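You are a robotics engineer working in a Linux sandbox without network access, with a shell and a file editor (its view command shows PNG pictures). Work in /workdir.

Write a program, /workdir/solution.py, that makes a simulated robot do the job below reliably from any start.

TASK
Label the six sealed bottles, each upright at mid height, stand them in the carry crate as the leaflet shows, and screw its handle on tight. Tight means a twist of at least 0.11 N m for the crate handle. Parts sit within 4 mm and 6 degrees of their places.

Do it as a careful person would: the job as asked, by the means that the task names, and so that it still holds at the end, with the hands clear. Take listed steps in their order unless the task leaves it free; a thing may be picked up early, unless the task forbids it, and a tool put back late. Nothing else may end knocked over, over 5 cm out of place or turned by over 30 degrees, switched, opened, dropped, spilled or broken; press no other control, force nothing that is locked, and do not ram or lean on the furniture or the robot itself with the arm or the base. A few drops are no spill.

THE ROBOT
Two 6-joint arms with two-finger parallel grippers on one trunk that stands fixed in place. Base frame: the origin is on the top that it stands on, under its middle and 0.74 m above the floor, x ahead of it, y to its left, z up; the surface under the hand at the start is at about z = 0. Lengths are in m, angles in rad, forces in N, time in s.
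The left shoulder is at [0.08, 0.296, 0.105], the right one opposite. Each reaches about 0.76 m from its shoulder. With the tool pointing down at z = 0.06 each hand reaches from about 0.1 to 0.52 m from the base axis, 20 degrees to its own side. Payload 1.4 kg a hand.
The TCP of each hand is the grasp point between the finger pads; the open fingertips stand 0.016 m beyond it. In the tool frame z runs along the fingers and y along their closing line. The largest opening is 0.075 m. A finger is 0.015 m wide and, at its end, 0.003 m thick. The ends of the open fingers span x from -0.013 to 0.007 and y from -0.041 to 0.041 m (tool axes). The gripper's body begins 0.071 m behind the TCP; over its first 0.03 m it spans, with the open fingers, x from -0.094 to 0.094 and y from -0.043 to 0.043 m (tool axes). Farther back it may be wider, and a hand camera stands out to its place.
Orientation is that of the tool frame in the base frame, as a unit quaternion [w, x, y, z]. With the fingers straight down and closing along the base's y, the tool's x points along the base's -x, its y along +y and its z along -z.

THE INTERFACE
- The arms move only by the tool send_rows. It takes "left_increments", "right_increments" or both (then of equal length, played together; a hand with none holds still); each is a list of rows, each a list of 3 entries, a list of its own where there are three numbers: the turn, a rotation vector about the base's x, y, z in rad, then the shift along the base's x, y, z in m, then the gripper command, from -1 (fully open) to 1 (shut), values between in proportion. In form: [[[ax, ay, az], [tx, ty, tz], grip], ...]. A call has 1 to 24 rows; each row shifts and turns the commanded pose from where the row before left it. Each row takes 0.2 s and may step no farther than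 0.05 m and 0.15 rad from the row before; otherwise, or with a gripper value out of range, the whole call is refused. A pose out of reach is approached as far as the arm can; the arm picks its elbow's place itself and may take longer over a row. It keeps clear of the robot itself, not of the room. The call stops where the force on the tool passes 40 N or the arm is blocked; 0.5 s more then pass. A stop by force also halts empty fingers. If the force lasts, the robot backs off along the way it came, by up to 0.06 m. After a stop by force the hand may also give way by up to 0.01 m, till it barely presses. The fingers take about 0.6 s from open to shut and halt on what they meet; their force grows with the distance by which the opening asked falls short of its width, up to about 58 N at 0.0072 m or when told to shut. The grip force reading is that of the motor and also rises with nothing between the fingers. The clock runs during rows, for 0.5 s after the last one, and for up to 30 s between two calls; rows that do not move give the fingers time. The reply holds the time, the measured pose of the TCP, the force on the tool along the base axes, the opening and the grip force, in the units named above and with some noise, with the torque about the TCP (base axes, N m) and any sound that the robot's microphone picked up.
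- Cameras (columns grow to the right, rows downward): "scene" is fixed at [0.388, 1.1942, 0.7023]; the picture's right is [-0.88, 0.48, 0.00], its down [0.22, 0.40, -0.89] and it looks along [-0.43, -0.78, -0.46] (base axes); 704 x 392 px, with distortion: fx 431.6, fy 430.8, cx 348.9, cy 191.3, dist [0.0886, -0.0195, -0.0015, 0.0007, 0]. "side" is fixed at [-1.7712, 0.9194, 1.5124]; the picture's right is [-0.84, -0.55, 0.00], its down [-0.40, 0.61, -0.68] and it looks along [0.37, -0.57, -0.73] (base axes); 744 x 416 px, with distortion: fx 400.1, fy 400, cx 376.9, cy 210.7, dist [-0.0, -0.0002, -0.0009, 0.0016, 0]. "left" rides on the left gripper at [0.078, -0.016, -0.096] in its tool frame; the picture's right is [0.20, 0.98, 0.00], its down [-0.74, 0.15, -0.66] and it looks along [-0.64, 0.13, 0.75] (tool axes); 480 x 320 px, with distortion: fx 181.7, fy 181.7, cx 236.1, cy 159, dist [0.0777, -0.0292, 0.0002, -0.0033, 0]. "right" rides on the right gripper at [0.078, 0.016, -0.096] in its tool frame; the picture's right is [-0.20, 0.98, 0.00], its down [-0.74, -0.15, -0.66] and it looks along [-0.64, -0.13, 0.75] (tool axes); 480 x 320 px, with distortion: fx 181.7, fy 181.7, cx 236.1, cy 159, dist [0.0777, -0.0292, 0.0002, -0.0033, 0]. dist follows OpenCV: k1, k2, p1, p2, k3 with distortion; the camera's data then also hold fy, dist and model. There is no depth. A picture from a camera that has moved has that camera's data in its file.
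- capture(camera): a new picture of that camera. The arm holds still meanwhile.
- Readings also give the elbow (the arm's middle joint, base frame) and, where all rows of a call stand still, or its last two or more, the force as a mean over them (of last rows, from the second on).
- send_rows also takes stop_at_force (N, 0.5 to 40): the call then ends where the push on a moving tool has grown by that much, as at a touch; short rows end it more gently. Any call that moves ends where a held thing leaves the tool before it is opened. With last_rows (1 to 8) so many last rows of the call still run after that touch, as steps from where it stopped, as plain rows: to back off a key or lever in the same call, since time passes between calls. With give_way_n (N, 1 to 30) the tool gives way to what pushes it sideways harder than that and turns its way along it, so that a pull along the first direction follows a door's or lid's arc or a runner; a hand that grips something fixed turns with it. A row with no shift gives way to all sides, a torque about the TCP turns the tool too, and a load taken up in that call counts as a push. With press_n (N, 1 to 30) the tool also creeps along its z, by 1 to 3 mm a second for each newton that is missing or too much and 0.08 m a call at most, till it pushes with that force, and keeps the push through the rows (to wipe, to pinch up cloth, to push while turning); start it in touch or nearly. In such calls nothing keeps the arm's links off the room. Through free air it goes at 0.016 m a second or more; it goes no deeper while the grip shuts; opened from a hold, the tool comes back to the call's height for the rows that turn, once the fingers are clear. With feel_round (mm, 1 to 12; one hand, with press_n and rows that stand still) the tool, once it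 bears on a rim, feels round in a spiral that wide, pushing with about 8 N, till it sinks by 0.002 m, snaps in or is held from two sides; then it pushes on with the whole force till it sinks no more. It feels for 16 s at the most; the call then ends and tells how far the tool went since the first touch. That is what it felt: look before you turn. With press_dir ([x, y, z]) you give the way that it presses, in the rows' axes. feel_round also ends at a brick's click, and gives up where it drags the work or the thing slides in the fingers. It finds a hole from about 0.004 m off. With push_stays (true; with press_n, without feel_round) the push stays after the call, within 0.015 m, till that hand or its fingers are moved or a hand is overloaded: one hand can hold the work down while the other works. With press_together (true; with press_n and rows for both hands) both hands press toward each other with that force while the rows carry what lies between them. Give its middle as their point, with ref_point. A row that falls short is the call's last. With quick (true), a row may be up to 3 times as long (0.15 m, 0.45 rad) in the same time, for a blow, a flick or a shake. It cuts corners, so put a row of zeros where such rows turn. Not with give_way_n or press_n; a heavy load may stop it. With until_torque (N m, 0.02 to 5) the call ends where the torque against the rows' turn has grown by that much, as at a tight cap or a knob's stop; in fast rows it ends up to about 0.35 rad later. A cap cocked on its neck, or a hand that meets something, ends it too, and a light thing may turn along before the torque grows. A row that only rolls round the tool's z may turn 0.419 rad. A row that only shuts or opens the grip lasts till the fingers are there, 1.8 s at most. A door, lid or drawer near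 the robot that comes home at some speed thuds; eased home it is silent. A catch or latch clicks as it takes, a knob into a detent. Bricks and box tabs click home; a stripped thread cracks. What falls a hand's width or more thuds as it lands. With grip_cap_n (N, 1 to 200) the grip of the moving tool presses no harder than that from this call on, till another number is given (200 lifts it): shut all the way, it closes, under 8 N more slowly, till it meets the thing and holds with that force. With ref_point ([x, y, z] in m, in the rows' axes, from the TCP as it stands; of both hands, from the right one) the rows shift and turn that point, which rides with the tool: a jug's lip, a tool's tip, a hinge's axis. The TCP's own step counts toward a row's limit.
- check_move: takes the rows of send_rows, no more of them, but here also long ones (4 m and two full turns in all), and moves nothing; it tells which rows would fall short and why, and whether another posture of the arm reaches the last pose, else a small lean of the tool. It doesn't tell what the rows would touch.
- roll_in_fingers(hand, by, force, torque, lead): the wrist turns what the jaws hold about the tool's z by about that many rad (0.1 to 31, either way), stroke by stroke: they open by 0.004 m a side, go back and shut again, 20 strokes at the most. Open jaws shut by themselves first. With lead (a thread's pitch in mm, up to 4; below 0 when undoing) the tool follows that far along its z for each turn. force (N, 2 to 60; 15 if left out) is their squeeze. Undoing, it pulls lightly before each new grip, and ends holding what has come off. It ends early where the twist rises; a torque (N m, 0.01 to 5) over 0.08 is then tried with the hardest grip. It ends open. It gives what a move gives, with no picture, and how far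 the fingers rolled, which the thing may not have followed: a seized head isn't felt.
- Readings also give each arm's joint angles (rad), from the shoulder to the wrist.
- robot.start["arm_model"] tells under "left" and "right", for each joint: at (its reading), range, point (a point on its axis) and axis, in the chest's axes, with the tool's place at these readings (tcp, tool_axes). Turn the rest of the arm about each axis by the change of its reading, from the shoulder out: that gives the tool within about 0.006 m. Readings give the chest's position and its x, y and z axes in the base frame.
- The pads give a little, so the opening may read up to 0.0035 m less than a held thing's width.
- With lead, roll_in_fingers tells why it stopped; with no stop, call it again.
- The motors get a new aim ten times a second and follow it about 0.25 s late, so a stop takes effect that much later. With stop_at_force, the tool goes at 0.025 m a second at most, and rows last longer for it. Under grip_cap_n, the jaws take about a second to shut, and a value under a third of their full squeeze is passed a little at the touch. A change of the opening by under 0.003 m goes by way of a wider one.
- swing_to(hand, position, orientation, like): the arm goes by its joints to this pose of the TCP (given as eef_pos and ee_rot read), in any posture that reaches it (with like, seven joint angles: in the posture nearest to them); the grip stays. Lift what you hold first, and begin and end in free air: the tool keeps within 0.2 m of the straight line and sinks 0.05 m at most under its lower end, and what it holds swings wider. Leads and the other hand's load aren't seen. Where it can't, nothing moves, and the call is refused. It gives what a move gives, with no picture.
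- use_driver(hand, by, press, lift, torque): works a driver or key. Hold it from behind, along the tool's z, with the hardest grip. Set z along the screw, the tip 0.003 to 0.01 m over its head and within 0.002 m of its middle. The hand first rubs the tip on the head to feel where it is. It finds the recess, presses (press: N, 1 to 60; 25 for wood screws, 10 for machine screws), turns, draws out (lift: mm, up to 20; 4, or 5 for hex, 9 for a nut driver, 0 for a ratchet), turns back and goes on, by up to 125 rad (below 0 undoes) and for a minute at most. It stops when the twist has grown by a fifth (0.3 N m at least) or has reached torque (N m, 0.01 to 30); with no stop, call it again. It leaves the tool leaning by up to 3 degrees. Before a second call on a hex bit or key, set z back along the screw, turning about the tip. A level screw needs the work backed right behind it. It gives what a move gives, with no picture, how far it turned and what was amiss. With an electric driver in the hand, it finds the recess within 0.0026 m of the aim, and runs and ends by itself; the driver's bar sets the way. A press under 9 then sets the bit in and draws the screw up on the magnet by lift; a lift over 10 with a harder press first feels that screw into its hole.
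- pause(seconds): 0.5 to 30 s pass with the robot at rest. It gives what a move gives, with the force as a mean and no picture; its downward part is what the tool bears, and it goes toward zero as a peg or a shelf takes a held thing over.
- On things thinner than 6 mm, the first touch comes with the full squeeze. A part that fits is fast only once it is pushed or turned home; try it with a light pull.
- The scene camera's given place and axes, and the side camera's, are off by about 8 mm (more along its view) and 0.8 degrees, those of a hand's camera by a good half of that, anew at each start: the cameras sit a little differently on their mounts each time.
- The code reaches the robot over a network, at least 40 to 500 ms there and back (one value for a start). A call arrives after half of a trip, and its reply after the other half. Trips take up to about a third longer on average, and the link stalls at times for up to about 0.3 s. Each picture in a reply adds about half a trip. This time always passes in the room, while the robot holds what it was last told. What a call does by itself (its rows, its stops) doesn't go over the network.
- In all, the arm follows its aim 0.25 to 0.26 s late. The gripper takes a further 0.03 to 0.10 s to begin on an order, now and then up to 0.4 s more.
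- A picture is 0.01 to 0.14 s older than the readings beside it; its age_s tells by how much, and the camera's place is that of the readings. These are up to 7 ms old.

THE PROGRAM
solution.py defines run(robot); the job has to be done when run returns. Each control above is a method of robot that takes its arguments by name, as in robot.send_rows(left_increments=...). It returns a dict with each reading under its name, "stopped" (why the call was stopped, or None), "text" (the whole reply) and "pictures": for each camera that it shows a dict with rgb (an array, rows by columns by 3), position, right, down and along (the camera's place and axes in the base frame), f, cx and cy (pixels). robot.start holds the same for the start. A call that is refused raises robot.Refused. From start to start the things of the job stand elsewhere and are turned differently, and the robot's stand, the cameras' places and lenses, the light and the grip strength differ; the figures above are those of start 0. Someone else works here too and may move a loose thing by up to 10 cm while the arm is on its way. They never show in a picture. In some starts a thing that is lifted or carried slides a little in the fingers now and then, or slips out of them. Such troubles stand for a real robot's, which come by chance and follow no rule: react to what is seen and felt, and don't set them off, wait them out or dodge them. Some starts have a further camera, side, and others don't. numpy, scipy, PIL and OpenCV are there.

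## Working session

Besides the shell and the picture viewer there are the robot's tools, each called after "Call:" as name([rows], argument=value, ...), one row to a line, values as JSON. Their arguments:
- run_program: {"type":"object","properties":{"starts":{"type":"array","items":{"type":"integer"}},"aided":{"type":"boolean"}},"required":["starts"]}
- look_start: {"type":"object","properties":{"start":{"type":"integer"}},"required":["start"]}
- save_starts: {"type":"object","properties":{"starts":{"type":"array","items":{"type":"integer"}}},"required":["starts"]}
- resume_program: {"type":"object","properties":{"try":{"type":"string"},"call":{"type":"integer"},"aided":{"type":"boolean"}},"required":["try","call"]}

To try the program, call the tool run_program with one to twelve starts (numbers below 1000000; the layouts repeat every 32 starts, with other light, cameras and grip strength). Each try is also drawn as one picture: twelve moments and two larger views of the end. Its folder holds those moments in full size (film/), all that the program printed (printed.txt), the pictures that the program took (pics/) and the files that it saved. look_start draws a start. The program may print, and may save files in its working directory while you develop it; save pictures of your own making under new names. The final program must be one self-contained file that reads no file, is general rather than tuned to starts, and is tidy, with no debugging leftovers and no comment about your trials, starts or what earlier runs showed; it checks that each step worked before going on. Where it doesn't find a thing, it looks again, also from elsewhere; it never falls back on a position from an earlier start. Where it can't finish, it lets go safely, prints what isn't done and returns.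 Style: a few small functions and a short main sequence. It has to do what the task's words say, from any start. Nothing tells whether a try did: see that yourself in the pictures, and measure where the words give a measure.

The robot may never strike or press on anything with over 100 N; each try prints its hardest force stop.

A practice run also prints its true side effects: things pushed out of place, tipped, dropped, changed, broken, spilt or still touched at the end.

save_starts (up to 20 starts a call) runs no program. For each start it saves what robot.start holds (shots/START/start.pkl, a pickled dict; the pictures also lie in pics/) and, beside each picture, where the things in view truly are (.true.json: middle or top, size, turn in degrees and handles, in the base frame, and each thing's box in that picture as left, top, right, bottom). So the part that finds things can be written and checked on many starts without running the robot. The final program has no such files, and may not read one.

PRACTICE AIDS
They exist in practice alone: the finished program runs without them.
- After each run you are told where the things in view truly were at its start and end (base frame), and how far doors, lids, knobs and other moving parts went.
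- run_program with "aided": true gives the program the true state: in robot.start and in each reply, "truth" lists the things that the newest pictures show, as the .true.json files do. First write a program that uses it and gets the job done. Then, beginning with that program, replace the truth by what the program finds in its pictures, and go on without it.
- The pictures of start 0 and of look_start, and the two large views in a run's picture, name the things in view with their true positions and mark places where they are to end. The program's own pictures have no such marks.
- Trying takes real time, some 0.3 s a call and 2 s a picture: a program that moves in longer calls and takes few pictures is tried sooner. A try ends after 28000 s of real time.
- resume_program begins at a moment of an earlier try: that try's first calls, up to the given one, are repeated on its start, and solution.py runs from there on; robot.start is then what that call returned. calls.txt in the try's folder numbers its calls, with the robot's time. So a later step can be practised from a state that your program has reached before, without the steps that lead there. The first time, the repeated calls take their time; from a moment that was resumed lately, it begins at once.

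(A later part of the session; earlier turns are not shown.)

```bash
cd /workdir/src; cat d_search.py e_motion.py
```

```text
# ------------------------------------------------------------------ search

HUES = ("white", "dark", "wood", "red", "amber", "green", "table")
CELL = 0.004
GRID = np.array([-0.2, -0.4]) + CELL * np.stack(np.meshgrid(np.arange(240), np.arange(340)), -1)
ABOVE = np.array([0, 1e-6, 5.0])
HALF_TURN, FULL_TURN = np.arange(0, 180, 5) * DEG, np.arange(0, 360, 6) * DEG


def hue_maps(image):
    """Per pixel, how much it has of each of the HUES."""
    h, s, v = np.moveaxis(cv2.cvtColor(image, cv2.COLOR_RGB2HSV), -1, 0)
    table = (abs(h - 208) < 20) & (s > 0.14) & (v > 75)
    maps = [(s < 0.13) & (v > 115),
            np.clip((150 - v) / 85, 0, 1) * (s < 0.35) * ~table,
            (abs(h - 29) < 11) & (abs(s - 0.4) < 0.2) & (v > 70),
            (abs(h - 184) > 166) & (s > 0.42) & (v > 70),
            (0.6 * (abs(h - 46) < 22) * np.clip((s - 0.1) / 0.15, 0, 1) + 0.4 * (abs(h - 48) < 15) * (s > 0.42)) * (v > 55),
            (abs(h - 120) < 35) * np.clip((s - 0.12) / 0.16, 0, 1) * (v > 35),
            table]
    return {name: m.astype(np.float32) for name, m in zip(HUES, maps)}


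def share(view, hue, points, others=()):
    """How much of what a view shows of some points has a hue."""
    seen = sample(view.hues[hue], view.project(points))[view.shows(points, others)]
    return seen.sum() / (len(seen) + 3)


class Overhead:
    """What the views agree on in level planes, as maps seen from above."""

    def __init__(self, views):
        self.views, self.levels = views, {}

    def level(self, z):
        """Mean over the views of each hue, and of the edges as doubled angles."""
        if z not in self.levels:
            total, count = 0, 0.7
            points = np.dstack([GRID + CELL / 2, np.full(GRID.shape[:2], z)])[::2, ::2]
            for view in self.views:
                at = cv2.resize(view.project(points).astype(np.float32), None, fx=2, fy=2)
                flat, clear, *colours = (cv2.remap(image, at, None, cv2.INTER_LINEAR)
                                         for image in (view.smooth, view.clear, *view.hues.values()))
                edge = ((cv2.Sobel(flat, -1, 1, 0) + 1j * cv2.Sobel(flat, -1, 0, 1)) ** 2).mean(2)
                edge /= abs(edge) + 4000
                total, count = total + (clear > 0.9) * np.array(colours + [edge.real, edge.imag]), count + (clear > 0.9)
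            self.levels[z] = dict(zip(HUES + ("cos", "sin"), (total / count).astype(np.float32)))
        return self.levels[z]

    def spread(self, layer, z, points, weights=1.0):
        """Map of the weighted mean of a layer over points that are placed at each cell."""
        cells = (points[:, :2] / CELL).round().astype(int)
        half = abs(cells).max() + 1
        kernel = np.zeros((2 * half + 1,) * 2, np.float32)
        np.add.at(kernel, (cells[:, 1] + half, cells[:, 0] + half), weights / len(points))
        return cv2.filter2D(self.level(z)[layer], -1, kernel, borderType=cv2.BORDER_CONSTANT)

    def hue(self, name, z, x=(0, 0), y=(0, 0), yaw=0.0):
        """Map of how much of a rectangle has a hue."""
        return np.clip(self.spread(name, z, apply(turn(2, yaw), patch(x, y))), 0, 1)

    def filled(self, name, z, *rectangle):
        """The same, but the bare table showing there counts heavily against it."""
        return self.hue(name, z, *rectangle) * (1 - self.hue("table", z, *rectangle)) ** 3

    def outline(self, edges, z, yaw):
        """Map of how well a model's level edges near the height z fit."""
        edges = carried(turn(2, yaw), edges[(abs(edges[:, 2] - z) < 0.0075) & (abs(edges[:, 5]) < 0.7)])
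        doubled = -unit(edges[:, 3:5]).dot([1, 1j]) ** 2
        return np.maximum(self.spread("cos", z, edges, doubled.real) + self.spread("sin", z, edges, doubled.imag), 0)


def at_place(layer, pose):
    """The value of a map at a pose."""
    return sample(layer.astype(np.float32), (pose[:2, 3] - GRID[0, 0]) / CELL)


def peaks(top, score_at, yaws, count, near=None, far=0.67):
    """The best poses of a score map over all yaws: on the table, and no two close together."""
    maps = np.array([score_at(yaw) for yaw in yaws])
    best, found = maps.max(0) * np.minimum(top.hue("table", 0.006, (-100, 100), (-100, 100)), 0.15), []
    best *= np.linalg.norm(GRID - BASE, axis=2) < far
    if near is not None:
        best *= np.linalg.norm(GRID - near[:2], axis=2) < 0.16
    for _ in range(count):
        i, j = np.unravel_index(best.argmax(), best.shape)
        found.append(on_table(*GRID[i, j], yaws[maps[:, i, j].argmax()]))
        best[np.linalg.norm(GRID - GRID[i, j], axis=2) < 0.035] = -1
    return found


def crate_guesses(top, near=None):
    edges = CRATE.edges(ABOVE)
    return peaks(top, lambda yaw: top.outline(edges, 0.045, yaw) * (0.2 + top.hue("white", 0.03, (-80, 80), (-60, 60), yaw)),
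                 HALF_TURN, 2, near)


def rack_guesses(top, near=None):
    edges = RACK.edges(ABOVE)
    edges = edges[(abs(edges[:, 0]) > 0.055) | (abs(edges[:, 1]) > 0.085)]
    return peaks(top, lambda yaw: top.outline(edges, 0.006, yaw)
                 * (0.05 + top.hue("dark", 0.006, (-56, 56), (-84, 84), yaw))
                 * (1 - 0.6 * top.hue("table", 0.006, (-56, 56), (-84, 84), yaw))
                 * (1 - top.hue("white", 0.045, (-4, 4), (-72, 72), yaw)) ** 2
                 * np.prod([0.1 + top.hue("white", 0.045, x, (-72, 72), yaw) for x in ((-45, -21), (21, 45))], 0),
                 HALF_TURN, 3, near)


def cradle_guesses(top, near=None):
    edges = CRADLE.edges(ABOVE)
    return peaks(top, lambda yaw: (top.outline(edges, 0.006, yaw) + top.outline(edges, 0.03, yaw))
                 * top.hue("wood", 0.006, (-70, 70), (-32, 32), yaw), FULL_TURN, 2, near)


def handle_guesses(top, near=None):
    shaft = top.hue("red", 0.06) * top.hue("red", 0.09) * (0.2 + top.hue("wood", 0.03, (-8, 8), (-8, 8)))
    return peaks(top, lambda yaw: shaft * top.hue("red", 0.152, (-26, 26), (-4, 4), yaw), HALF_TURN, 2, near)


def stray_guesses(top, things, count):
    """Small white patches on the table that belong to none of the things."""
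    rim = ring(0.038, 0)[:, :3]
    score = top.hue("white", 0.005, (-12, 12), (-12, 12)) * np.clip(1 - 1.5 * top.spread("white", 0.005, rim), 0, 1)
    score *= 0.5 + top.spread("table", 0.005, rim)
    for thing in things:
        score *= thing.distance(np.dstack([GRID, np.full(score.shape, 0.005)])) > 0.008
    return [pose for pose in peaks(top, lambda _: score, [0.0], count, far=0.6) if at_place(score, pose) > 0.8]


def standing_guesses(top, colour):
    body = sum(top.filled(colour, z, (-8, 8), (-8, 8)) for z in (0.03, 0.06, 0.09)) / 3
    return peaks(top, lambda _: body * (0.1 + top.filled("dark", 0.148, (-8, 8), (-8, 8))), [0.0], 12)


def lying_at(spot, yaw):
    """The pose of a bottle that lies with its middle over a spot and its cap toward yaw."""
    return on_table(*spot[:2], yaw) @ shift(-0.0785, 0, 0.026) @ turn(1, np.pi / 2)


def lying_guesses(top, colour):
    found = peaks(top, lambda yaw: top.filled(colour, 0.03, (-68, 28), (-16, 16), yaw)
                  * top.filled("dark", 0.03, (60, 76), (-8, 8), yaw), FULL_TURN[::2], 4, far=0.55)
    return [lying_at(pose[:3, 3], heading(pose[:3, 0])) for pose in found]


def unhidden(view, things):
    """Mask of the pixels that show neither the gripper nor one of the bottles."""
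    mask = view.clear.copy()
    for bottle in things:
        for rings in ([ring(0.026, 0), ring(0.026, 0.12), ring(0.016, 0.135)], [ring(0.018, 0.135), ring(0.018, 0.158)]):
            points = apply(view.back @ bottle.pose, np.vstack(rings)[:, :3])
            if points[:, 2].min() > 0.01:
                cv2.fillConvexPoly(mask, cv2.convexHull(view.pixels(points).round().astype(np.int32)), 0)
    return mask


def bottle_evidence(views, masks, colour, poses):
    """For each pose, how well a bottle there accounts for the colours in the masks, from -1 to 1.

    A cap's top may shine, so its side that faces the camera is looked at as well.
    """
    body = MM * np.array([[[0, y, z] for z in range(15, 106, 15) for y in (-17, 0, 17)]])
    cap = MM * np.array([[[x, y, z] for y in (-11, 0, 11)] for x, z in ((12, 145), (0, 150))])
    total, count, up = np.zeros((2, len(poses))), np.full((2, len(poses)), 0.7), poses[:, :3, 2]
    for view, mask in zip(views, masks):
        aside = np.cross(up, unit(view.eye - poses[:, :3, 3] - 0.06 * up))
        axes = np.stack([np.cross(unit(aside), up), unit(aside), up], 1)
        for k, (points, hue, weight) in enumerate([(body, colour, (aside ** 2).sum(1)), (cap, "dark", 1.0)]):
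            at = view.project(poses[:, None, None, :3, 3] + points @ axes[:, None])
            free = sample(mask, at).min(1)
            fit = (1.5 * sample(view.hues[hue], at) - 0.5 - 1.5 * sample(view.hues["table"], at)).max(1)
            total[k] += weight * (free * fit).mean(1)
            count[k] += weight * free.mean(1)
    return (total / count).min(0) * 0.3 + [0.4, 0.3] @ (total / count)


def best_nearby(views, masks, bottle):
    """The bottle moved to where the colours speak for it most, and how much they do."""
    lying = not bottle.upright
    moves = (np.array(list(np.ndindex(5, 5, 3 if lying else 1))) - [2, 2, lying]) * [0.004, 0.004, 0.08]
    poses = np.array([about(bottle.middle, on_table(*m)) @ bottle.pose for m in moves])
    scores = bottle_evidence(views, masks, bottle.colour, poses) - 0.1 * lying
    return scores.max(), Thing(BOTTLE, poses[scores.argmax()], bottle.colour)


def find_bottles(top, known, likely):
    """Bottles besides the known ones, up to three of a colour, standing, lying or at one of some likely poses.

    Each one found explains its pixels away. Where the colours leave a doubt, the edges decide.
    """
    found = list(known)
    options = [Thing(BOTTLE, pose, colour) for colour in ("amber", "green")
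               for pose in standing_guesses(top, colour) + lying_guesses(top, colour) + likely]
    while True:
        masks = [unhidden(view, found) for view in top.views]
        options = [b for b in options if sum(f.colour == b.colour for f in found) < 3
                   and all(f.distance(apply(b.pose, np.outer(np.arange(0.02, 0.15, 0.01), [0, 0, 1]))).min() > 0.01 for f in found)]
        rated = sorted((best_nearby(top.views, masks, b) for b in options), key=lambda pair: -pair[0])
        if not rated or rated[0][0] < 0.15:
            return found[len(known):]
        rivals = [pair for pair in rated[:4] if pair[0] > max(0.15, rated[0][0] - 0.25)] if rated[0][0] < 0.5 else []
        found.append(max(rivals, key=lambda pair: pair[0] + fit_thing(top.views, pair[1], found)[1], default=rated[0])[1])
        options = [b for score, b in rated if score > -0.4]
# ---------------------------------------------------------------- planning

ARM_BALLS = [np.array([[0, 0, z, 42] for z in (60, 120, 180, 250)]) * MM,
             np.array([[0, 0, 0, 45]] + [[-60, 0, z, 34] for z in (20, 70, 120, 170, 220)]) * MM,
             np.array([[0, 0, 0, 40], [-55, 0, 74, 40], [0, 0, 74, 37]]) * MM]
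PALM_BALLS = np.array([[-44, 0, -100, 33], [-44, 0, -135, 33], [86, -17, -104, 18]]
                      + [[x, y, -78, 17] for x in (-80, -55, -30, -5) for y in (-32, 0, 32)]
                      + [[x, -12, -115, 11] for x in (0, 20, 40, 60)]) * MM
FINGER_BALLS = np.array([[4, 2, 14, 2], [-6, 2, 12, 2], [3, 3, 4, 3], [-11, 3, 2, 3], [2, 4, -9, 4], [-19, 4, -9, 4],
                         [0, 7, -24, 7], [-30, 6, -24, 6], [-2, 10, -40, 10], [-25, 10, -40, 10], [-48, 8, -42, 8],
                         [-4, 13, -56, 13], [-35, 13, -58, 13], [-75, 12, -60, 12]]) * MM
LOAD_BALLS = {BOTTLE: np.vstack([[[0, 0, z, 26] for z in (26, 45, 65, 85, 103)], np.c_[ring(19, 6, 8)[:, :3], [7] * 8]]) * MM,
              HANDLE: np.array([[0, 0, z, 8] for z in range(6, 140, 16)] + [[22, 0, 147, 10], [-22, 0, 147, 10]]) * MM,
              LABEL: np.array([[0, -16, -4, 6], [0, 16, -4, 6]]) * MM}
TRUNK = Thing(Shape([cylinder(54, (0, 45)), cylinder(40, (45, 110)), Solid((-160, 24), (-28, 28), (110, 900))]), np.eye(4))
PEDESTAL = Thing(Shape([cylinder(55, (0, 150)), slab(38, 102, (0, 6))]), shift(*BASE))
SKYLINE = 0.18
HIGHWAY = ik(tool_pose(polar(0, 0.28, 0.34), 0, 42 * DEG))
SPARE = 0.06
AMPLE = 0.014


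def hand_balls(gap, load=None):
    """Balls (x, y, z, radius in tool axes) that cover the hand and what it holds."""
    balls = [PALM_BALLS] + [(FINGER_BALLS + [0, gap / 2, 0, 0]) * [1, s, 1, 1] for s in SIGNS]
    if load is not None:
        balls.append(np.c_[apply(load.pose, LOAD_BALLS[load.shape][:, :3]), LOAD_BALLS[load.shape][:, 3]])
    return np.vstack(balls)


def clearances(arm, postures, balls, things):
    """Per posture, the room round arm and hand, and the hand's height over the table."""
    sets = ARM_BALLS + [balls]
    centres = [s[:, :3] @ np.swapaxes(T[:, :3, :3], 1, 2) + T[:, None, :3, 3]
               for s, T in zip(sets, arm.frames(postures))]
    points, radii = np.concatenate(centres, 1), np.vstack(sets)[:, 3]
    hand, low, high = centres[-1], points.min((0, 1)) - 0.16, points.max((0, 1)) + 0.16
    room = [(t.distance(points) - radii).min(1) for t in [TRUNK] + things
            if t is TRUNK or ((low < t.place) & (t.place < high))[:2].all()]
    room.append((PEDESTAL.distance(hand) - balls[:, 3]).min(1))
    room.append((np.linalg.norm(hand[:, :, None] - centres[0][:, None], axis=3) - balls[:, 3:] - 0.036).min((1, 2)))
    return np.min(room, 0), (hand[..., 2] - balls[:, 3]).min(1)


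def between(a, b, step=0.04):
    return np.linspace(a, b, int(abs(b - a).max() / step) + 2)


def straight(A, B, step=0.01):
    """Poses along a straight move from A to B, without A."""
    move, swing = step_between(A, B)
    n = int(max(np.linalg.norm(move) / step, np.linalg.norm(swing) / (10 * step))) + 1
    return [about(A[:3, 3], twist(t * np.r_[move, swing])) @ A for t in np.arange(1, n + 1) / n]


def leant(T, angle, point=None):
    """A pose swung about a point, so that whatever hangs down moves away from the arm's base."""
    point = T[:3, 3] if point is None else point
    return about(point, turn(2, bearing(point)) @ turn(1, -angle) @ turn(2, -bearing(point))) @ T


def room_for(arm, legs, things):
    """The least room round legs of (poses, opening, load); below zero if one is out of reach."""
    if not all(arm.reaches(*poses) for poses, _, _ in legs):
        return -1.0
    return min(clearances(arm, [arm.joints(T) for T in poses], hand_balls(gap, load), things)[0].min()
               for poses, gap, load in legs)


def swept(arm, legs):
    """The balls (x, y, z, radius) that cover arm and hand along legs."""
    return np.vstack([np.zeros((0, 4))] + [
        np.c_[apply(T, balls[:, :3]), balls[:, 3]] for poses, gap, load in legs
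        for balls, link in zip(ARM_BALLS + [hand_balls(gap, load)], arm.frames([arm.joints(P) for P in poses])) for T in link])


def in_way(arm, legs, things, room=AMPLE):
    """Those of some things that leave less than some room round legs, the worst first."""
    balls = swept(arm, legs)
    left = {thing: (thing.distance(balls[:, :3]) - balls[:, 3]).min() for thing in things}
    return sorted((thing for thing in things if left[thing] < room), key=left.get)


def choose(arm, plans, things, least=0.004):
    """The first plan with ample room, else the roomiest that has the least room, else None."""
    best = None
    for plan in plans:
        plan.room = min(room_for(arm, plan.legs, things), AMPLE)
        if plan.room > least:
            best, least = plan, plan.room
            if least == AMPLE:
                break
    return best


def way_up(arm, start, is_free):
    """Postures from start to the height at which the arm can swing round; a random tree finds the gaps."""
    rng, paths = np.random.default_rng(0), [[start]]
    for attempt in range(500):
        path = paths[-1]
        top = HIGHWAY - arm.offsets + [min(path[-1][0], 70 * DEG), 0, 0, 0, 0, 0]
        if is_free(path[-1], top):
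            return path + [top]
        paths.sort(key=lambda path: arm.tool(path[-1])[2, 3])
        for _ in range(4):
            path = paths[int(len(paths) * rng.random() ** 0.5)] if attempt > 20 else [start]
            T = shift(*rng.normal(0, 0.025, 2), rng.uniform(0, 0.05)) @ arm.tool(path[-1])
            T = about(T[:3, 3], turn(2, rng.normal(0, 0.15))) @ T
            vias = (arm.joints(leant(T, angle)) for angle in np.arange(rng.uniform(-0.1, 0.15), 0.4, 0.04))
            via = next((q for q in vias if joint_room(q) > SPARE), None)
            if via is not None and is_free(path[-1], via):
                paths.append(path + [via])
                break
    return None


def route(arm, goal, things):
    """Joint waypoints to a goal that keep clear, and high over the table where they can."""
    start, load = arm.aim, arm.load
    ends, balls = np.array([start, goal]), hand_balls(arm.gap, load)
    hangs = load is not None and load.shape is BOTTLE and load.pose[2, 2] < -0.4
    end_room = np.min(clearances(arm, ends, balls, things), 0)

    def is_free(a, b, floor=0.0):
        postures = between(a, b)
        room, height = clearances(arm, postures, balls, things)
        wanted = np.minimum(margin, (end_room - 0.002 + 0.04 * abs(postures[:, None] - ends).max(2)).min(1))
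        upright = not hangs or (arm.tool(postures) @ load.pose)[:, 2, 2].min() > 0.68
        return upright and (np.minimum(room, height) >= wanted).all() and height.min() > floor

    for margin in (0.022, 0.013, 0.006):
        if is_free(start, goal, SKYLINE * (np.linalg.norm(step_between(*fk(ends))[0]) > 0.12)):
            return [goal]
        out, back = way_up(arm, start, is_free), way_up(arm, goal, is_free)
        if out and back:
            path, short = out + back[::-1], [0]
            while short[-1] < len(path) - 1:
                here = short[-1]
                short.append(next(k for k in range(len(path) - 1, here, -1) if k == here + 1 or is_free(
                    path[here], path[k], SKYLINE * (here < len(out) <= k))))
            return [path[k] for k in short[1:]]
    raise Setback("no free way")


# --------------------------------------------------------------------- arm

OPEN = 0.075
SHIVER = np.array([12, 28, -30, 22, 18, 16]) * 0.001


class Arm:
    """One arm. Postures are joint readings; poses are true ones once offsets and base hold its errors."""

    def __init__(self, robot, hand):
        self.robot, self.hand, self.side = robot, hand, SIDE[hand]
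        self.offsets, self.base, self.mount, self.gain, self.load = np.zeros(6), np.eye(4), MOUNT, 1.0, None
        self.read(robot.start)
        self.aim, self.jaws = self.q, 1 - 2 * min(self.gap, OPEN) / OPEN

    def read(self, reply):
        w, x, y, z = reply[self.hand + "_ee_rot"]
        T = shift(*reply[self.hand + "_eef_pos"]) @ twist(np.r_[0, 0, 0, Rotation.from_quat([x, y, z, w]).as_rotvec()])
        self.q, self.gap = ik(T, self.side), reply[self.hand + "_finger_gap"]
        self.grip_force = reply[self.hand + "_gripper_force"]

    def frames(self, postures):
        return [self.base @ T for T in link_frames(postures + self.offsets, self.side)]

    def tool(self, postures):
        return self.frames(postures)[-1]

    @property
    def pose(self):
        return self.tool(self.q)

    @property
    def target(self):
        return self.tool(self.aim)

    def joints(self, T):
        return ik(inv(self.base) @ T, self.side) - self.offsets

    def reaches(self, *poses):
        return all(joint_room(self.joints(T)) > SPARE for T in poses)

    def eased(self, T, point=None, most=30 * DEG):
        """The pose, leant outward as little as the joints demand."""
        leaning = (leant(T, angle, point) for angle in np.arange(0, most + 1e-6, 2 * DEG))
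        return next((P for P in leaning if joint_room(self.joints(P)) > 1.3 * SPARE), leant(T, most, point))

    def play(self, postures, **options):
        """Send one row per posture. Gives the reason if the robot stopped short."""
        postures = np.array(postures)
        if joint_room(postures).min() < min(0.005, joint_room(self.aim)):
            raise Setback("out of reach")
        for k in range(0, len(postures), 24):
            part = np.vstack([self.aim, postures[k:k + 24]])
            poses = fk(part, self.side)
            rows = [[swing.tolist(), move.tolist(), self.jaws] for move, swing in map(step_between, poses, poses[1:])]
            try:
                reply = self.robot.send_rows(**{self.hand + "_increments": rows}, **options)
            except self.robot.Refused as refusal:
                raise Setback(f"a move was refused: {refusal}")
            self.read(reply)
            self.aim = part[-1]
            if reply["stopped"] or "out of reach" in reply["text"]:
                self.aim = self.q
                return reply["stopped"] or "out of reach"
        return None

    def spaced(self, waypoints, step=0.04):
        """Postures along joint waypoints, close enough together for one row each."""
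        postures, a = [], self.aim
        for b in waypoints:
            poses = fk(np.linspace(a, b, 9), self.side)
            size = max(max(np.linalg.norm(move) / step, np.linalg.norm(swing) / min(0.135, 8 * step))
                       for move, swing in map(step_between, poses, poses[1:]))
            postures += list(np.linspace(a, b, int(8 * size) + 2)[1:])
            a = b
        return postures

    def follow(self, waypoints, step=0.04):
        stopped = self.play(self.spaced(waypoints, step))
        if stopped:
            raise Setback(stopped)

    def glide(self, *poses, step=0.02):
        """Move in straight lines through poses."""
        legs = zip((self.target,) + poses, poses)
        self.follow([self.joints(T) for A, B in legs for T in straight(A, B, step)], 1.3 * step)

    def creep(self, T):
        """Glide to a pose close by, then take up the lag that friction leaves."""
        self.glide(T, step=0.005)
        self.play([self.aim + np.clip(self.aim - self.q, -0.02, 0.02)] * 2)

    def travel(self, T, things):
        if joint_room(self.joints(T)) < 0.01:
            raise Setback("out of reach")
        self.follow(route(self, self.joints(T), things))

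    def settle(self, T, within=0.0012, tries=3):
        """Come to rest exactly at a nearby pose; a dying shiver undoes the joints' friction."""
        q = self.joints(T)
        for _ in range(tries):
            lead = [self.joints(P) for P in straight(self.target, T, 0.015)]
            stopped = self.play(lead + [q + SHIVER * (1 - k / 10) * (-1) ** k for k in range(11)])
            if stopped:
                raise Setback(stopped)
            miss = np.linalg.norm(step_between(self.pose, T)[0])
            if miss > 0.025:
                raise Setback("something is in the way")
            self.aim = self.q
            if miss < within and abs(self.q - q).max() < 0.01:
                break

    def sink(self, hover, depth):
        """Lower the tool gently from a pose. Tells how far it really got."""
        self.play([self.joints(shift(z=-t * depth) @ hover) + 0.15 * SHIVER * (-1) ** k
                   for k, t in enumerate(np.minimum(np.arange(1, 11) / 7, 1))] + [self.joints(shift(z=-depth) @ hover)])
        return hover[2, 3] - self.pose[2, 3]

    def open(self, gap):
        self.jaws, self.load = 1 - 2 * min(gap / OPEN, 1), None
        self.play([self.aim] * 2)

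    def squeeze(self, force):
        self.jaws = 1.0
        self.play([self.aim], grip_cap_n=force)

    def take(self, load, width, force, way, step=0.008):
        """Shut the fingers, check that they hold something of that width, and lift it along a way."""
        load.way, load.gap, load.first = [self.target, *way], self.gap, load.pose
        self.squeeze(force)
        self.play([self.aim] * 3)
        if abs(self.gap - width) > 0.004:
            raise Setback("the grip missed")
        self.load, load.width = load, self.gap
        self.glide(*way, step=step)

    def look(self):
        view = View(self.robot.capture(camera=self.hand)["pictures"][self.hand], self.gap, self.gain)
        view.place(self.tool(view.q), self.mount)
        return view

    def rise(self, height):
        """Lift the hand straight up, leaning it outward as the arm's joints demand."""
        T = self.target
        frame = shift(*T[:3, 3]) @ turn(2, heading(T[:2, 3] - BASE * [1, self.side]))
        self.follow([self.joints(shift(z=t * (height - T[2, 3])) @ frame @ turn(1, -t * 32 * DEG) @ inv(frame) @ T)
                     for t in np.arange(1, 7) / 6])
```

```bash
cd /workdir/src; cat f_survey.py m_main.py j_steps.py
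```

```text
# ------------------------------------------------------------------ survey

OUTLOOKS = ([(a, 0.17, 32, 70) for a in (-65, -40, -10, 20, 50, 80)]
            + [(a, 0.17, 32, 0) for a in (75, 50, 25, -5, -35, -60)]
            + [(a, 0.17, 32, -70) for a in (-65, -35, -5, 25, 50)] + [(a, 0.27, 24, -95) for a in (-30, -60)])

# For each shape: the least share of its edges that must be found, its hue and the least share of that.
LOOKS = {CRADLE: (0.22, "wood", 0.4), CRATE: (0.35, "white", 0), HANDLE: (0.12, "red", 0.25), RACK: (0.15, "dark", 0.08),
         LABEL: (0.2, "white", 0.4)}


class Table:
    """What the robot knows of the things on the table. A labelled bottle's x axis goes through its label."""

    def __init__(self):
        self.crate = self.rack = self.cradle = self.handle = self.stand = self.bare = self.bench = self.emblem = None
        self.bottles, self.slots, self.strays, self.stalls = [], list(SLOTS), [], 0
        self.unpressed = self.mounted = False

    @property
    def tight(self):
        """Two strokes in a row on the handle have stalled."""
        return self.stalls >= 2

    def things(self, *without):
        things = [t for t in [self.crate, self.rack, self.cradle, self.handle, self.stand] + self.bottles + self.strays
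                  if t is not None and t not in without]
        return things + [Thing(LABEL, self.rack.pose @ slot) for slot in self.slots if self.rack in things]

    def cell_of(self, bottle):
        misses = [np.linalg.norm((self.crate.pose @ cell)[:2, 3] - bottle.middle[:2]) for cell in CELLS]
        return int(np.argmin(misses)) if bottle.upright and min(misses) < 0.025 else None

    def loose(self):
        return [b for b in self.bottles if self.cell_of(b) is None]

    def crated(self):
        """The bottles in the crate, each with its cell."""
        return {b: CELLS[self.cell_of(b)] for b in self.bottles if self.cell_of(b) is not None}

    def bare_round(self, points):
        """How far the table's top reaches round points without an end or a leaflet."""
        return sample(self.bare, (points[..., :2] - GRID[0, 0]) / CELL)

    def cradled(self, bottle):
        return not bottle.upright and np.linalg.norm((bottle.middle - self.cradle.point(0.02))[:2]) < 0.035


def park_right_arm(robot):
    arm = Arm(robot, "right")
    arm.rise(0.24)
    arm.follow([arm.joints(shift(0, -2 * BASE[1]) @ tool_pose(polar(-30 * DEG, 0.22, 0.32), -30 * DEG, 42 * DEG))])


def look_round(arm, things, skew):
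    """Pictures of the whole table from above the bottles."""
    views = []
    for angle, radius, pitch, roll in OUTLOOKS:
        angle = (angle + skew) * DEG
        arm.travel(arm.eased(tool_pose(polar(angle, radius, 0.24), angle, pitch * DEG, roll * DEG)), things)
        if not views:
            arm.open(OPEN)
        views.append(arm.look())
    return views


def past_foot(view, poses, steps):
    """For poses of the handle, points some mm from its foot, on the side where its shaft ends in a picture."""
    feet, axes = poses[..., None, :3, 3], poses[..., None, :3, 2]
    return feet + MM * np.array(steps)[:, None] * unit(np.cross(axes, np.cross(view.eye - feet, axes)))


def best_pose(views, thing, parts, poses, odds, others, pardon=0.0):
    """The number of the pose that some pictures support best; the colours of a bottle or a handle count as well."""
    support = sum(edge_support(view, parts, poses, others, pardon) for view in views) / len(views)
    if thing.shape is BOTTLE:
        support += 0.15 * (1 + bottle_evidence(views, [view.clear for view in views], thing.colour, poses))
    if thing.shape is HANDLE:
        at = views[0].project(past_foot(views[0], poses, (0, 4, 9, 12)))
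        support += 0.04 * (sample(views[0].clear, at) * sample(views[0].hues["red"], at)) @ [0.3, 0.3, -1, -1]
    return np.argmax(support * odds)


def lengthwise_error(view, pose):
    """How far a lying bottle is off along its axis; the top edge of its filling shows this best."""
    eye = apply(inv(pose), view.eye)
    spins, heights = np.meshgrid(heading(eye) + np.arange(-35, 36, 5) * DEG, FILLED + np.arange(-12, 12.1, 0.25) * MM)
    points = apply(pose, np.dstack([0.0235 * np.cos(spins), 0.0235 * np.sin(spins), heights]))
    blue = np.log(sample(view.smooth, view.project(points))[..., 2] + 10)
    rise = np.median(blue[6:] - blue[:-6], 1)
    return heights[3 + rise.argmax(), 0] - FILLED if rise.max() > 0.25 and 0.035 < eye[2] < FILLED else 0.0


def fit_thing(views, thing, others, parts=None):
    """The small move that brings a thing onto its images, and the share of its edges that are there.

    One close view takes the thing's distance from its height; two give both.
    """
    parts, start = parts or [(thing.shape, np.eye(4))], np.zeros(6)
    if len(views) <= 2:
        moves = lattice((-20, 20, 2), (-20, 20, 2), (-12, 12, 3))
        poses = np.tile(thing.pose, (len(moves), 1, 1))
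        poses[:, :3, 3] += moves * MM
        start[:3] = MM * moves[best_pose(views, thing, parts, poses, 1 - ((moves / [63, 63, 35]) ** 2).sum(1), others)]
    spin = 1e-5 if thing.shape is BOTTLE and thing.upright else 0.08
    pose, hits = fit_edges(views, parts, lambda x: about(thing.middle, twist(x)) @ thing.pose, start,
                           [0.01, 0.01, 0.005 if len(views) == 2 else 0.0015, 0.008, 0.008, spin], (4, 3, 2, 2, 1.5, 1.5), others)
    if thing.shape is BOTTLE and not thing.upright and len(views) == 1:
        pose = pose @ shift(z=lengthwise_error(views[0], pose))
    return pose @ inv(thing.pose), hits


def level_part(move, point):
    """The part of a move that keeps a thing flat on the table."""
    return about(point, on_table(*(apply(move, point) - point)[:2], heading(move[:3, 0])))


def find_thing(top, shape, guesses, before, others, contents=(), height=0.0):
    """Fit a shape at each guessed pose; the best one counts. What was seen from close by is sought near its place."""
    known = before is not None and before.confirmed
    poses = [pose @ shift(z=height) for pose in guesses(top, before.place if known else None)]
    if before is not None and shape is CRATE:
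        poses = [pose if pose[:3, 0] @ before.pose[:3, 0] > 0 else pose @ turn(2, np.pi) for pose in poses]
    rated = []
    for k, pose in enumerate([before.pose] + poses if known else poses):
        thing = Thing(shape, pose)
        move, hits = fit_thing(top.views, thing, others, [(shape, np.eye(4)), *contents])
        thing.pose, thing.confirmed = level_part(move, thing.middle) @ pose, known
        rated.append((hits * (1.2 if k == 0 else 1), thing))
    return max(rated, key=lambda pair: pair[0])[1]


def find_label(views, bottle, others, move=np.eye(4)):
    """Turn a bottle's x axis to its label. Gives the label's height on it, or None if none is in view."""
    spins, heights = np.meshgrid(np.arange(0, 360, 2) * DEG, np.arange(25, 126) * MM)
    outward = np.c_[np.cos(spins).ravel(), np.sin(spins).ravel(), np.zeros(spins.size)]
    points = apply(move @ bottle.pose, 0.0252 * outward + np.outer(heights, [0, 0, 1]))
    outward, total, count = outward @ (move @ bottle.pose)[:3, :3].T, 0.0, 0.3
    for view in views:
        _, saturation, value = cv2.cvtColor(sample(view.smooth, view.project(points))[None], cv2.COLOR_RGB2HSV)[0].T
        seen = view.shows(points, others) * np.clip(5 * (unit(view.eye - points) * outward).sum(1) - 1, 0, 1)
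        total, count = total + seen * np.clip(np.minimum((0.2 - saturation) / 0.08, (value - 50) / 30), -1, 1), count + seen
    unrolled = np.tile((total / count).reshape(spins.shape).astype(np.float32), 3)
    paper, margin = (cv2.blur(unrolled, size)[:, 180:360] for size in ((49, 41), (59, 51)))
    score = paper - 0.75 * margin
    best = np.clip(score - 0.96 * score.max(), 0, None)
    if score.max() < 0.25:
        return None
    bottle.pose, bottle.spin_known = bottle.pose @ turn(2, np.angle((best * np.exp(1j * spins)).sum())), True
    return (best * heights).sum() / best.sum()


def find_bar(views, handle):
    """Turn a standing handle to where its bar is reddest."""
    bar = patch((-26, 26), (-4, 4)) + [0, 0, BAR]
    handle.pose = max((handle.pose @ turn(2, yaw) for yaw in HALF_TURN),
                      key=lambda pose: sum(share(view, "red", apply(pose, bar)) for view in views))


def recognise(bottles, before):
    """Carry over what was known of the bottles to those seen now, nearest pairs first."""
    pairs = sorted(((np.linalg.norm(new.middle - old.middle), i, j) for i, new in enumerate(bottles)
                    for j, old in enumerate(before) if new.colour == old.colour))
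    while pairs:
        distance, i, j = pairs[0]
        new, old = bottles[i], before[j]
        new.labelled = old.labelled
        if old.spin_known and distance < 0.015 and new.pose[:3, 2] @ old.pose[:3, 2] > 0.9:
            new.pose, new.spin_known = shift(*(new.middle - old.middle)[:2]) @ old.pose, True
        pairs = [p for p in pairs if p[1] != i and p[2] != j]


def find_free_labels(top, table):
    """The labels not yet stuck are on the rack, or have fallen on the table or on the bottle in the cradle."""
    paper, stuck = top.hue("white", 0.045, (-8, 8), (-8, 8)), sum(b.labelled for b in table.bottles)
    white = [at_place(paper, table.rack.pose @ slot) for slot in SLOTS]
    table.slots = [SLOTS[k] for k in np.argsort(white)[stuck:] if white[k] > 0.62 or table.emblem is None]
    lost = 6 - stuck - len(table.slots)
    guesses = stray_guesses(top, table.things(*table.strays), lost)
    table.strays = [fallen(pose[:3, 3], 0) for pose in guesses]
    table.unpressed = lost > len(guesses) and any(
        table.cradled(b) and not b.labelled and find_label(top.views, b, table.things(b)) for b in table.bottles)


def find_all(views, table):
    """Find everything in the views. Bottles that were in the crate stay there, wherever it is."""
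    top, cells = Overhead(views), table.crated()
    table.crate = find_thing(top, CRATE, crate_guesses, table.crate, [], [(BOTTLE, cell) for cell in cells.values()])
    for bottle, cell in cells.items():
        bottle.pose = table.crate.pose @ cell
    likely = [b.pose for b in table.bottles if b not in cells] + ([lying_in(table.cradle).pose] if table.cradle else [])
    loose = find_bottles(top, list(cells), likely)
    if len(loose) + len(cells) < 6:
        raise Setback("a bottle is out of sight")
    recognise(loose, [b for b in table.bottles if b not in cells])
    table.bottles = bottles = loose + list(cells)
    table.cradle = find_thing(top, CRADLE, cradle_guesses, table.cradle, bottles)
    table.rack = find_thing(top, RACK, rack_guesses, table.rack, bottles)
    if table.rack.pose[0, 0] > 0:
        table.rack.pose = table.rack.pose @ turn(2, np.pi)
    if table.mounted:
        table.handle = Thing(HANDLE, shift(*table.crate.place[:2], table.handle.place[2]))
        find_bar(views, table.handle)
    else:
        table.handle = find_thing(top, HANDLE, handle_guesses, table.handle, bottles, height=0.01)
        table.stand = Thing(STAND, on_table(*table.handle.place[:2]))
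    for bottle in loose:
        if not bottle.upright:
            bottle.pose[2, 3] = 0.043 if table.cradled(bottle) else 0.025
        move, _ = fit_thing(views, bottle, table.things(bottle))
        bottle.pose = level_part(move, bottle.middle) @ bottle.pose
        if bottle.labelled:
            find_label(views, bottle, table.things(bottle))
    find_free_labels(top, table)
    bare = top.level(0.0)["table"] > 0.2
    for bottle in bottles:
        bare |= bottle.distance(np.dstack([GRID, np.full(bare.shape, 0.025)])) < 0.02
    table.bare = cv2.distanceTransform(cv2.medianBlur(bare.astype(np.uint8), 5), cv2.DIST_L2, 5) * CELL


def survey(arm, table, skew):
    """Look at the whole table and find everything anew."""
    views = look_round(arm, table.things(), skew)
    arm.gain = white_balance(views)
    arm.offsets, arm.mount = calibrate(views)
    arm.base = base_error(arm.offsets)
    find_all(views, table)


def in_hand(arm, view):
    """What the hand holds, in the base frame."""
    return [] if arm.load is None else [Thing(arm.load.shape, view.tool @ arm.load.pose)]


def is_there(view, thing, pose, hits, others):
    """Whether the share of edges found, and the colours at a pose, are those of a thing."""
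    core = apply(pose, thing.shape.bulk[0].core())
    if thing.shape is BOTTLE:
        mask = unhidden(view, [o for o in others if o.shape is BOTTLE and o.hides(core, view.eye).any()])
        return hits > 0.2 and bottle_evidence([view], [mask], thing.colour, pose[None])[0] > 0
    least_hits, hue, least_share = LOOKS[thing.shape]
    return hits > least_hits and share(view, hue, core, others) >= least_share and share(view, "table", core, others) < 0.2


def locate(arm, view, thing, others, parts=None, more=()):
    """Find a thing near its place in a close picture, or more. Gives the move that brings planned poses along."""
    others = others + in_hand(arm, view)
    move, hits = fit_thing([view, *more], thing, others, parts)
    if not is_there(view, thing, move @ thing.pose, hits, others):
        raise Setback("a thing is not where it was")
    thing.pose, thing.confirmed = level_part(move, thing.middle) @ thing.pose, True
    return move


def check_load(arm, view, swing=15):
    """Measure how the held thing sits in the fingers; it may have slid, or swung by some degrees about their closing line.

    Gives the move, in tool axes, that makes up for it.
    """
    load, before = arm.load, arm.load.pose
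    shape, start, spans = load.shape, np.zeros(6), (8, 5, 3, 2, 1.5)
    if shape is BOTTLE:
        facing_eye = turn(2, heading(apply(inv(view.tool @ before), view.eye)))
        shape = Shape(shape.solids, shape.bulk, [carried(facing_eye, CLOSE_EDGES)], shape.soft)
    parts = [(shape, np.eye(4))]
    if shape is not LABEL:
        slips = lattice((-12, 14, 2), (-6, 24, 2), (-swing, swing, 1.5))
        moves = np.insert(slips, [1, 2, 3], 0, 1) * [MM, 0, MM, 0, DEG, 0]
        poses = view.tool @ np.array([twist(move) for move in moves]) @ before
        odds = 1 - ((slips / [40, 70, 2.7 * swing]) ** 2).sum(1)
        start = moves[best_pose([view], load.thing, parts, poses, odds, [], 0.8 * (load.shape is BOTTLE))]
        spans = spans[2:]
    pose, _ = fit_edges([view], parts, lambda x: view.tool @ twist(start + x) @ before, np.zeros(6),
                        [0.002, 0.0005, 0.0015, 0.008, 0.04, 1e-5], spans)
    load.pose = inv(view.tool) @ pose
    return before @ inv(load.pose)
# -------------------------------------------------------------------- main

def put_back(arm, table):
    """Return what the hand holds to where it was taken from."""
    load = arm.load
    if load.shape is HANDLE and abs(grip_pitch(load.first) - grip_pitch(load.pose)) > 7 * DEG:
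        pivot_handle(arm, table, grip_pitch(load.first))
    view = go_to(arm, table, load.way[-1], None, load.thing)
    (check_handle if load.shape is HANDLE else check_load)(arm, view, 15)
    *down, home = (arm.eased(T @ load.first @ inv(load.pose)) for T in load.way[::-1])
    arm.glide(*down, step=0.008)
    if load.shape is not HANDLE:
        arm.settle(down[-1])
        arm.glide(shift(z=-0.002) @ home, step=0.004)
    elif not peck(arm, shift(z=0.004) @ down[-1], PECKS[:19], np.inf):
        raise Setback("the handle does not go back into its stand")
    arm.open(load.gap)


def back_off(arm):
    clear = arm.eased(shift(z=0.045) @ arm.target)
    if arm.reaches(clear):
        arm.glide(clear, step=0.008)


def let_go(arm, table):
    """After a setback: set down what the hand still holds, open it and draw it back."""
    load = arm.load
    if load is not None and abs(arm.gap - load.width) < 0.005:
        back_off(arm)
        if load.shape is BOTTLE and not load.thing.upright and load.width < 0.04:
            stand_down(arm, table, load.thing)
        else:
            put_back(arm, table)
    else:
        arm.open(min(arm.gap + 0.012, OPEN))
    back_off(arm)


def attempt(action, *arguments):
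    """Tells whether an action went through."""
    try:
        action(*arguments)
        return True
    except Setback as trouble:
        print(f"setback: {trouble}")
        return False


def work(arm, table, skew, budget):
    survey(arm, table, skew)
    for _ in budget:
        if not (labelling_step(arm, table) or crating_step(arm, table) or handle_step(arm, table)):
            return


def report(table):
    missing = {"bottles to label": 6 - sum(b.labelled for b in table.bottles), "bottles to crate": 6 - len(table.crated()),
               "handle to screw tight": int(not table.tight)}
    print("not done: " + ", ".join(f"{n} {what}" for what, n in missing.items() if n) if any(missing.values()) else "done")


def run(robot):
    park_right_arm(robot)
    arm, table = Arm(robot, "left"), Table()
    arm.rise(0.24)
    budget = iter(range(130))
    for skew in (0, 6, -6, 3, -3, 9, -9, 0):
        if attempt(work, arm, table, skew, budget):
            break
        if not attempt(let_go, arm, table):
            attempt(let_go, arm, table)
    attempt(arm.travel, fk(HIGHWAY + [-60 * DEG, 0, 0, 0, 0, 0]), table.things())
    report(table)
# --------------------------------------------------------------- labelling

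def laying_grips(arm, cradle):
    """The pitches of a cap grip from which a bottle can be laid in the cradle, each with some ways to do so."""
    loads = {pitch: as_load(Thing(BOTTLE, np.eye(4)), tool_pose([0, 0, CAP_HEIGHT], 0, pitch * DEG))
             for pitch in (30, 37, 44, 23)}
    lays = {pitch: list(islice((p for p in lay_plans(arm, cradle, load) if room_for(arm, p.legs, []) > 0), 12))
            for pitch, load in loads.items()}
    return {pitch: plans for pitch, plans in lays.items() if plans}


def bench_legs(arm, table, grips):
    """What the hand sweeps over the cradle and the rack while it labels a bottle."""
    lying, bare = lying_in(table.cradle), table.things(table.cradle, table.rack, *table.bottles)
    plans = [choose(arm, plans, bare, -1) for plans in (sum(grips.values(), []), raise_plans(arm, lying), press_plans(lying))]
    plans += [choose(arm, (p for p in rack_plans(arm, table, lying) if p.slot is slot), bare) for slot in table.slots]
    return [leg for plan in plans if plan for leg in plan.legs]


def cradle_next(arm, table, bare, grips, bench):
    """Lay one of the bare bottles in the cradle; those that lie, or stand in the way, go first."""
    first = in_way(arm, bench, bare)
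    bare = sorted(bare, key=lambda b: (b.upright, (first + [b]).index(b), reach(b.middle)))
    for bottle in bare:
        if not bottle.upright and (move_bottle(arm, table, [bottle], bench) or clear_round(arm, table, bottle, bench)):
            return
        pick = bottle.upright and choose(arm, pick_plans(arm, bottle, grips), table.things(bottle))
        if pick:
            lay = plan_with_room(arm, table, grips[pick.pitch], [bottle, table.cradle], bench)
            if lay:
                pick_up(arm, table, pick)
                lay_in_cradle(arm, table, bottle, lay)
            return
    if not move_bottle(arm, table, bare, bench) and not any(clear_round(arm, table, b, bench) for b in bare):
        raise Setback("no bare bottle can be got at")


def label_cradled(arm, table, bottle, bench):
    """Take the bottle in the cradle one step further: set a label on it, press that down, or stand the bottle up."""
    without = [bottle, table.cradle]
    if bottle.labelled:
        plan = plan_with_room(arm, table, raise_plans(arm, bottle), without, bench)
        if plan:
            raise_up(arm, table, plan)
            stand_down(arm, table, bottle, bench)
    elif table.unpressed:
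        plan = plan_with_room(arm, table, press_plans(bottle), without, bench)
        if plan:
            press_label(arm, table, bottle, plan)
    elif table.strays:
        stray_step(arm, table, bottle, bench)
    elif table.slots:
        plan = plan_with_room(arm, table, rack_plans(arm, table, bottle), without + [table.rack], bench)
        if plan:
            take_label(arm, table, plan)
            set_label(arm, table, bottle, plan.drop)
    else:
        raise Setback("a label is lost")


def labelling_step(arm, table):
    """Do the next piece of the labelling. Tells whether there was one."""
    bottle = next((b for b in table.bottles if table.cradled(b)), None)
    bare = [b for b in table.bottles if not b.labelled]
    if bottle is None and not bare:
        return False
    if bottle is None or table.bench is None:
        grips = laying_grips(arm, table.cradle)
        table.bench = bench_legs(arm, table, grips)
    bench = table.bench if bare else []
    if bottle:
        label_cradled(arm, table, bottle, bench)
    elif not (table.strays and stray_step(arm, table, None, bench)):
        cradle_next(arm, table, bare, grips, bench)
    return True
```

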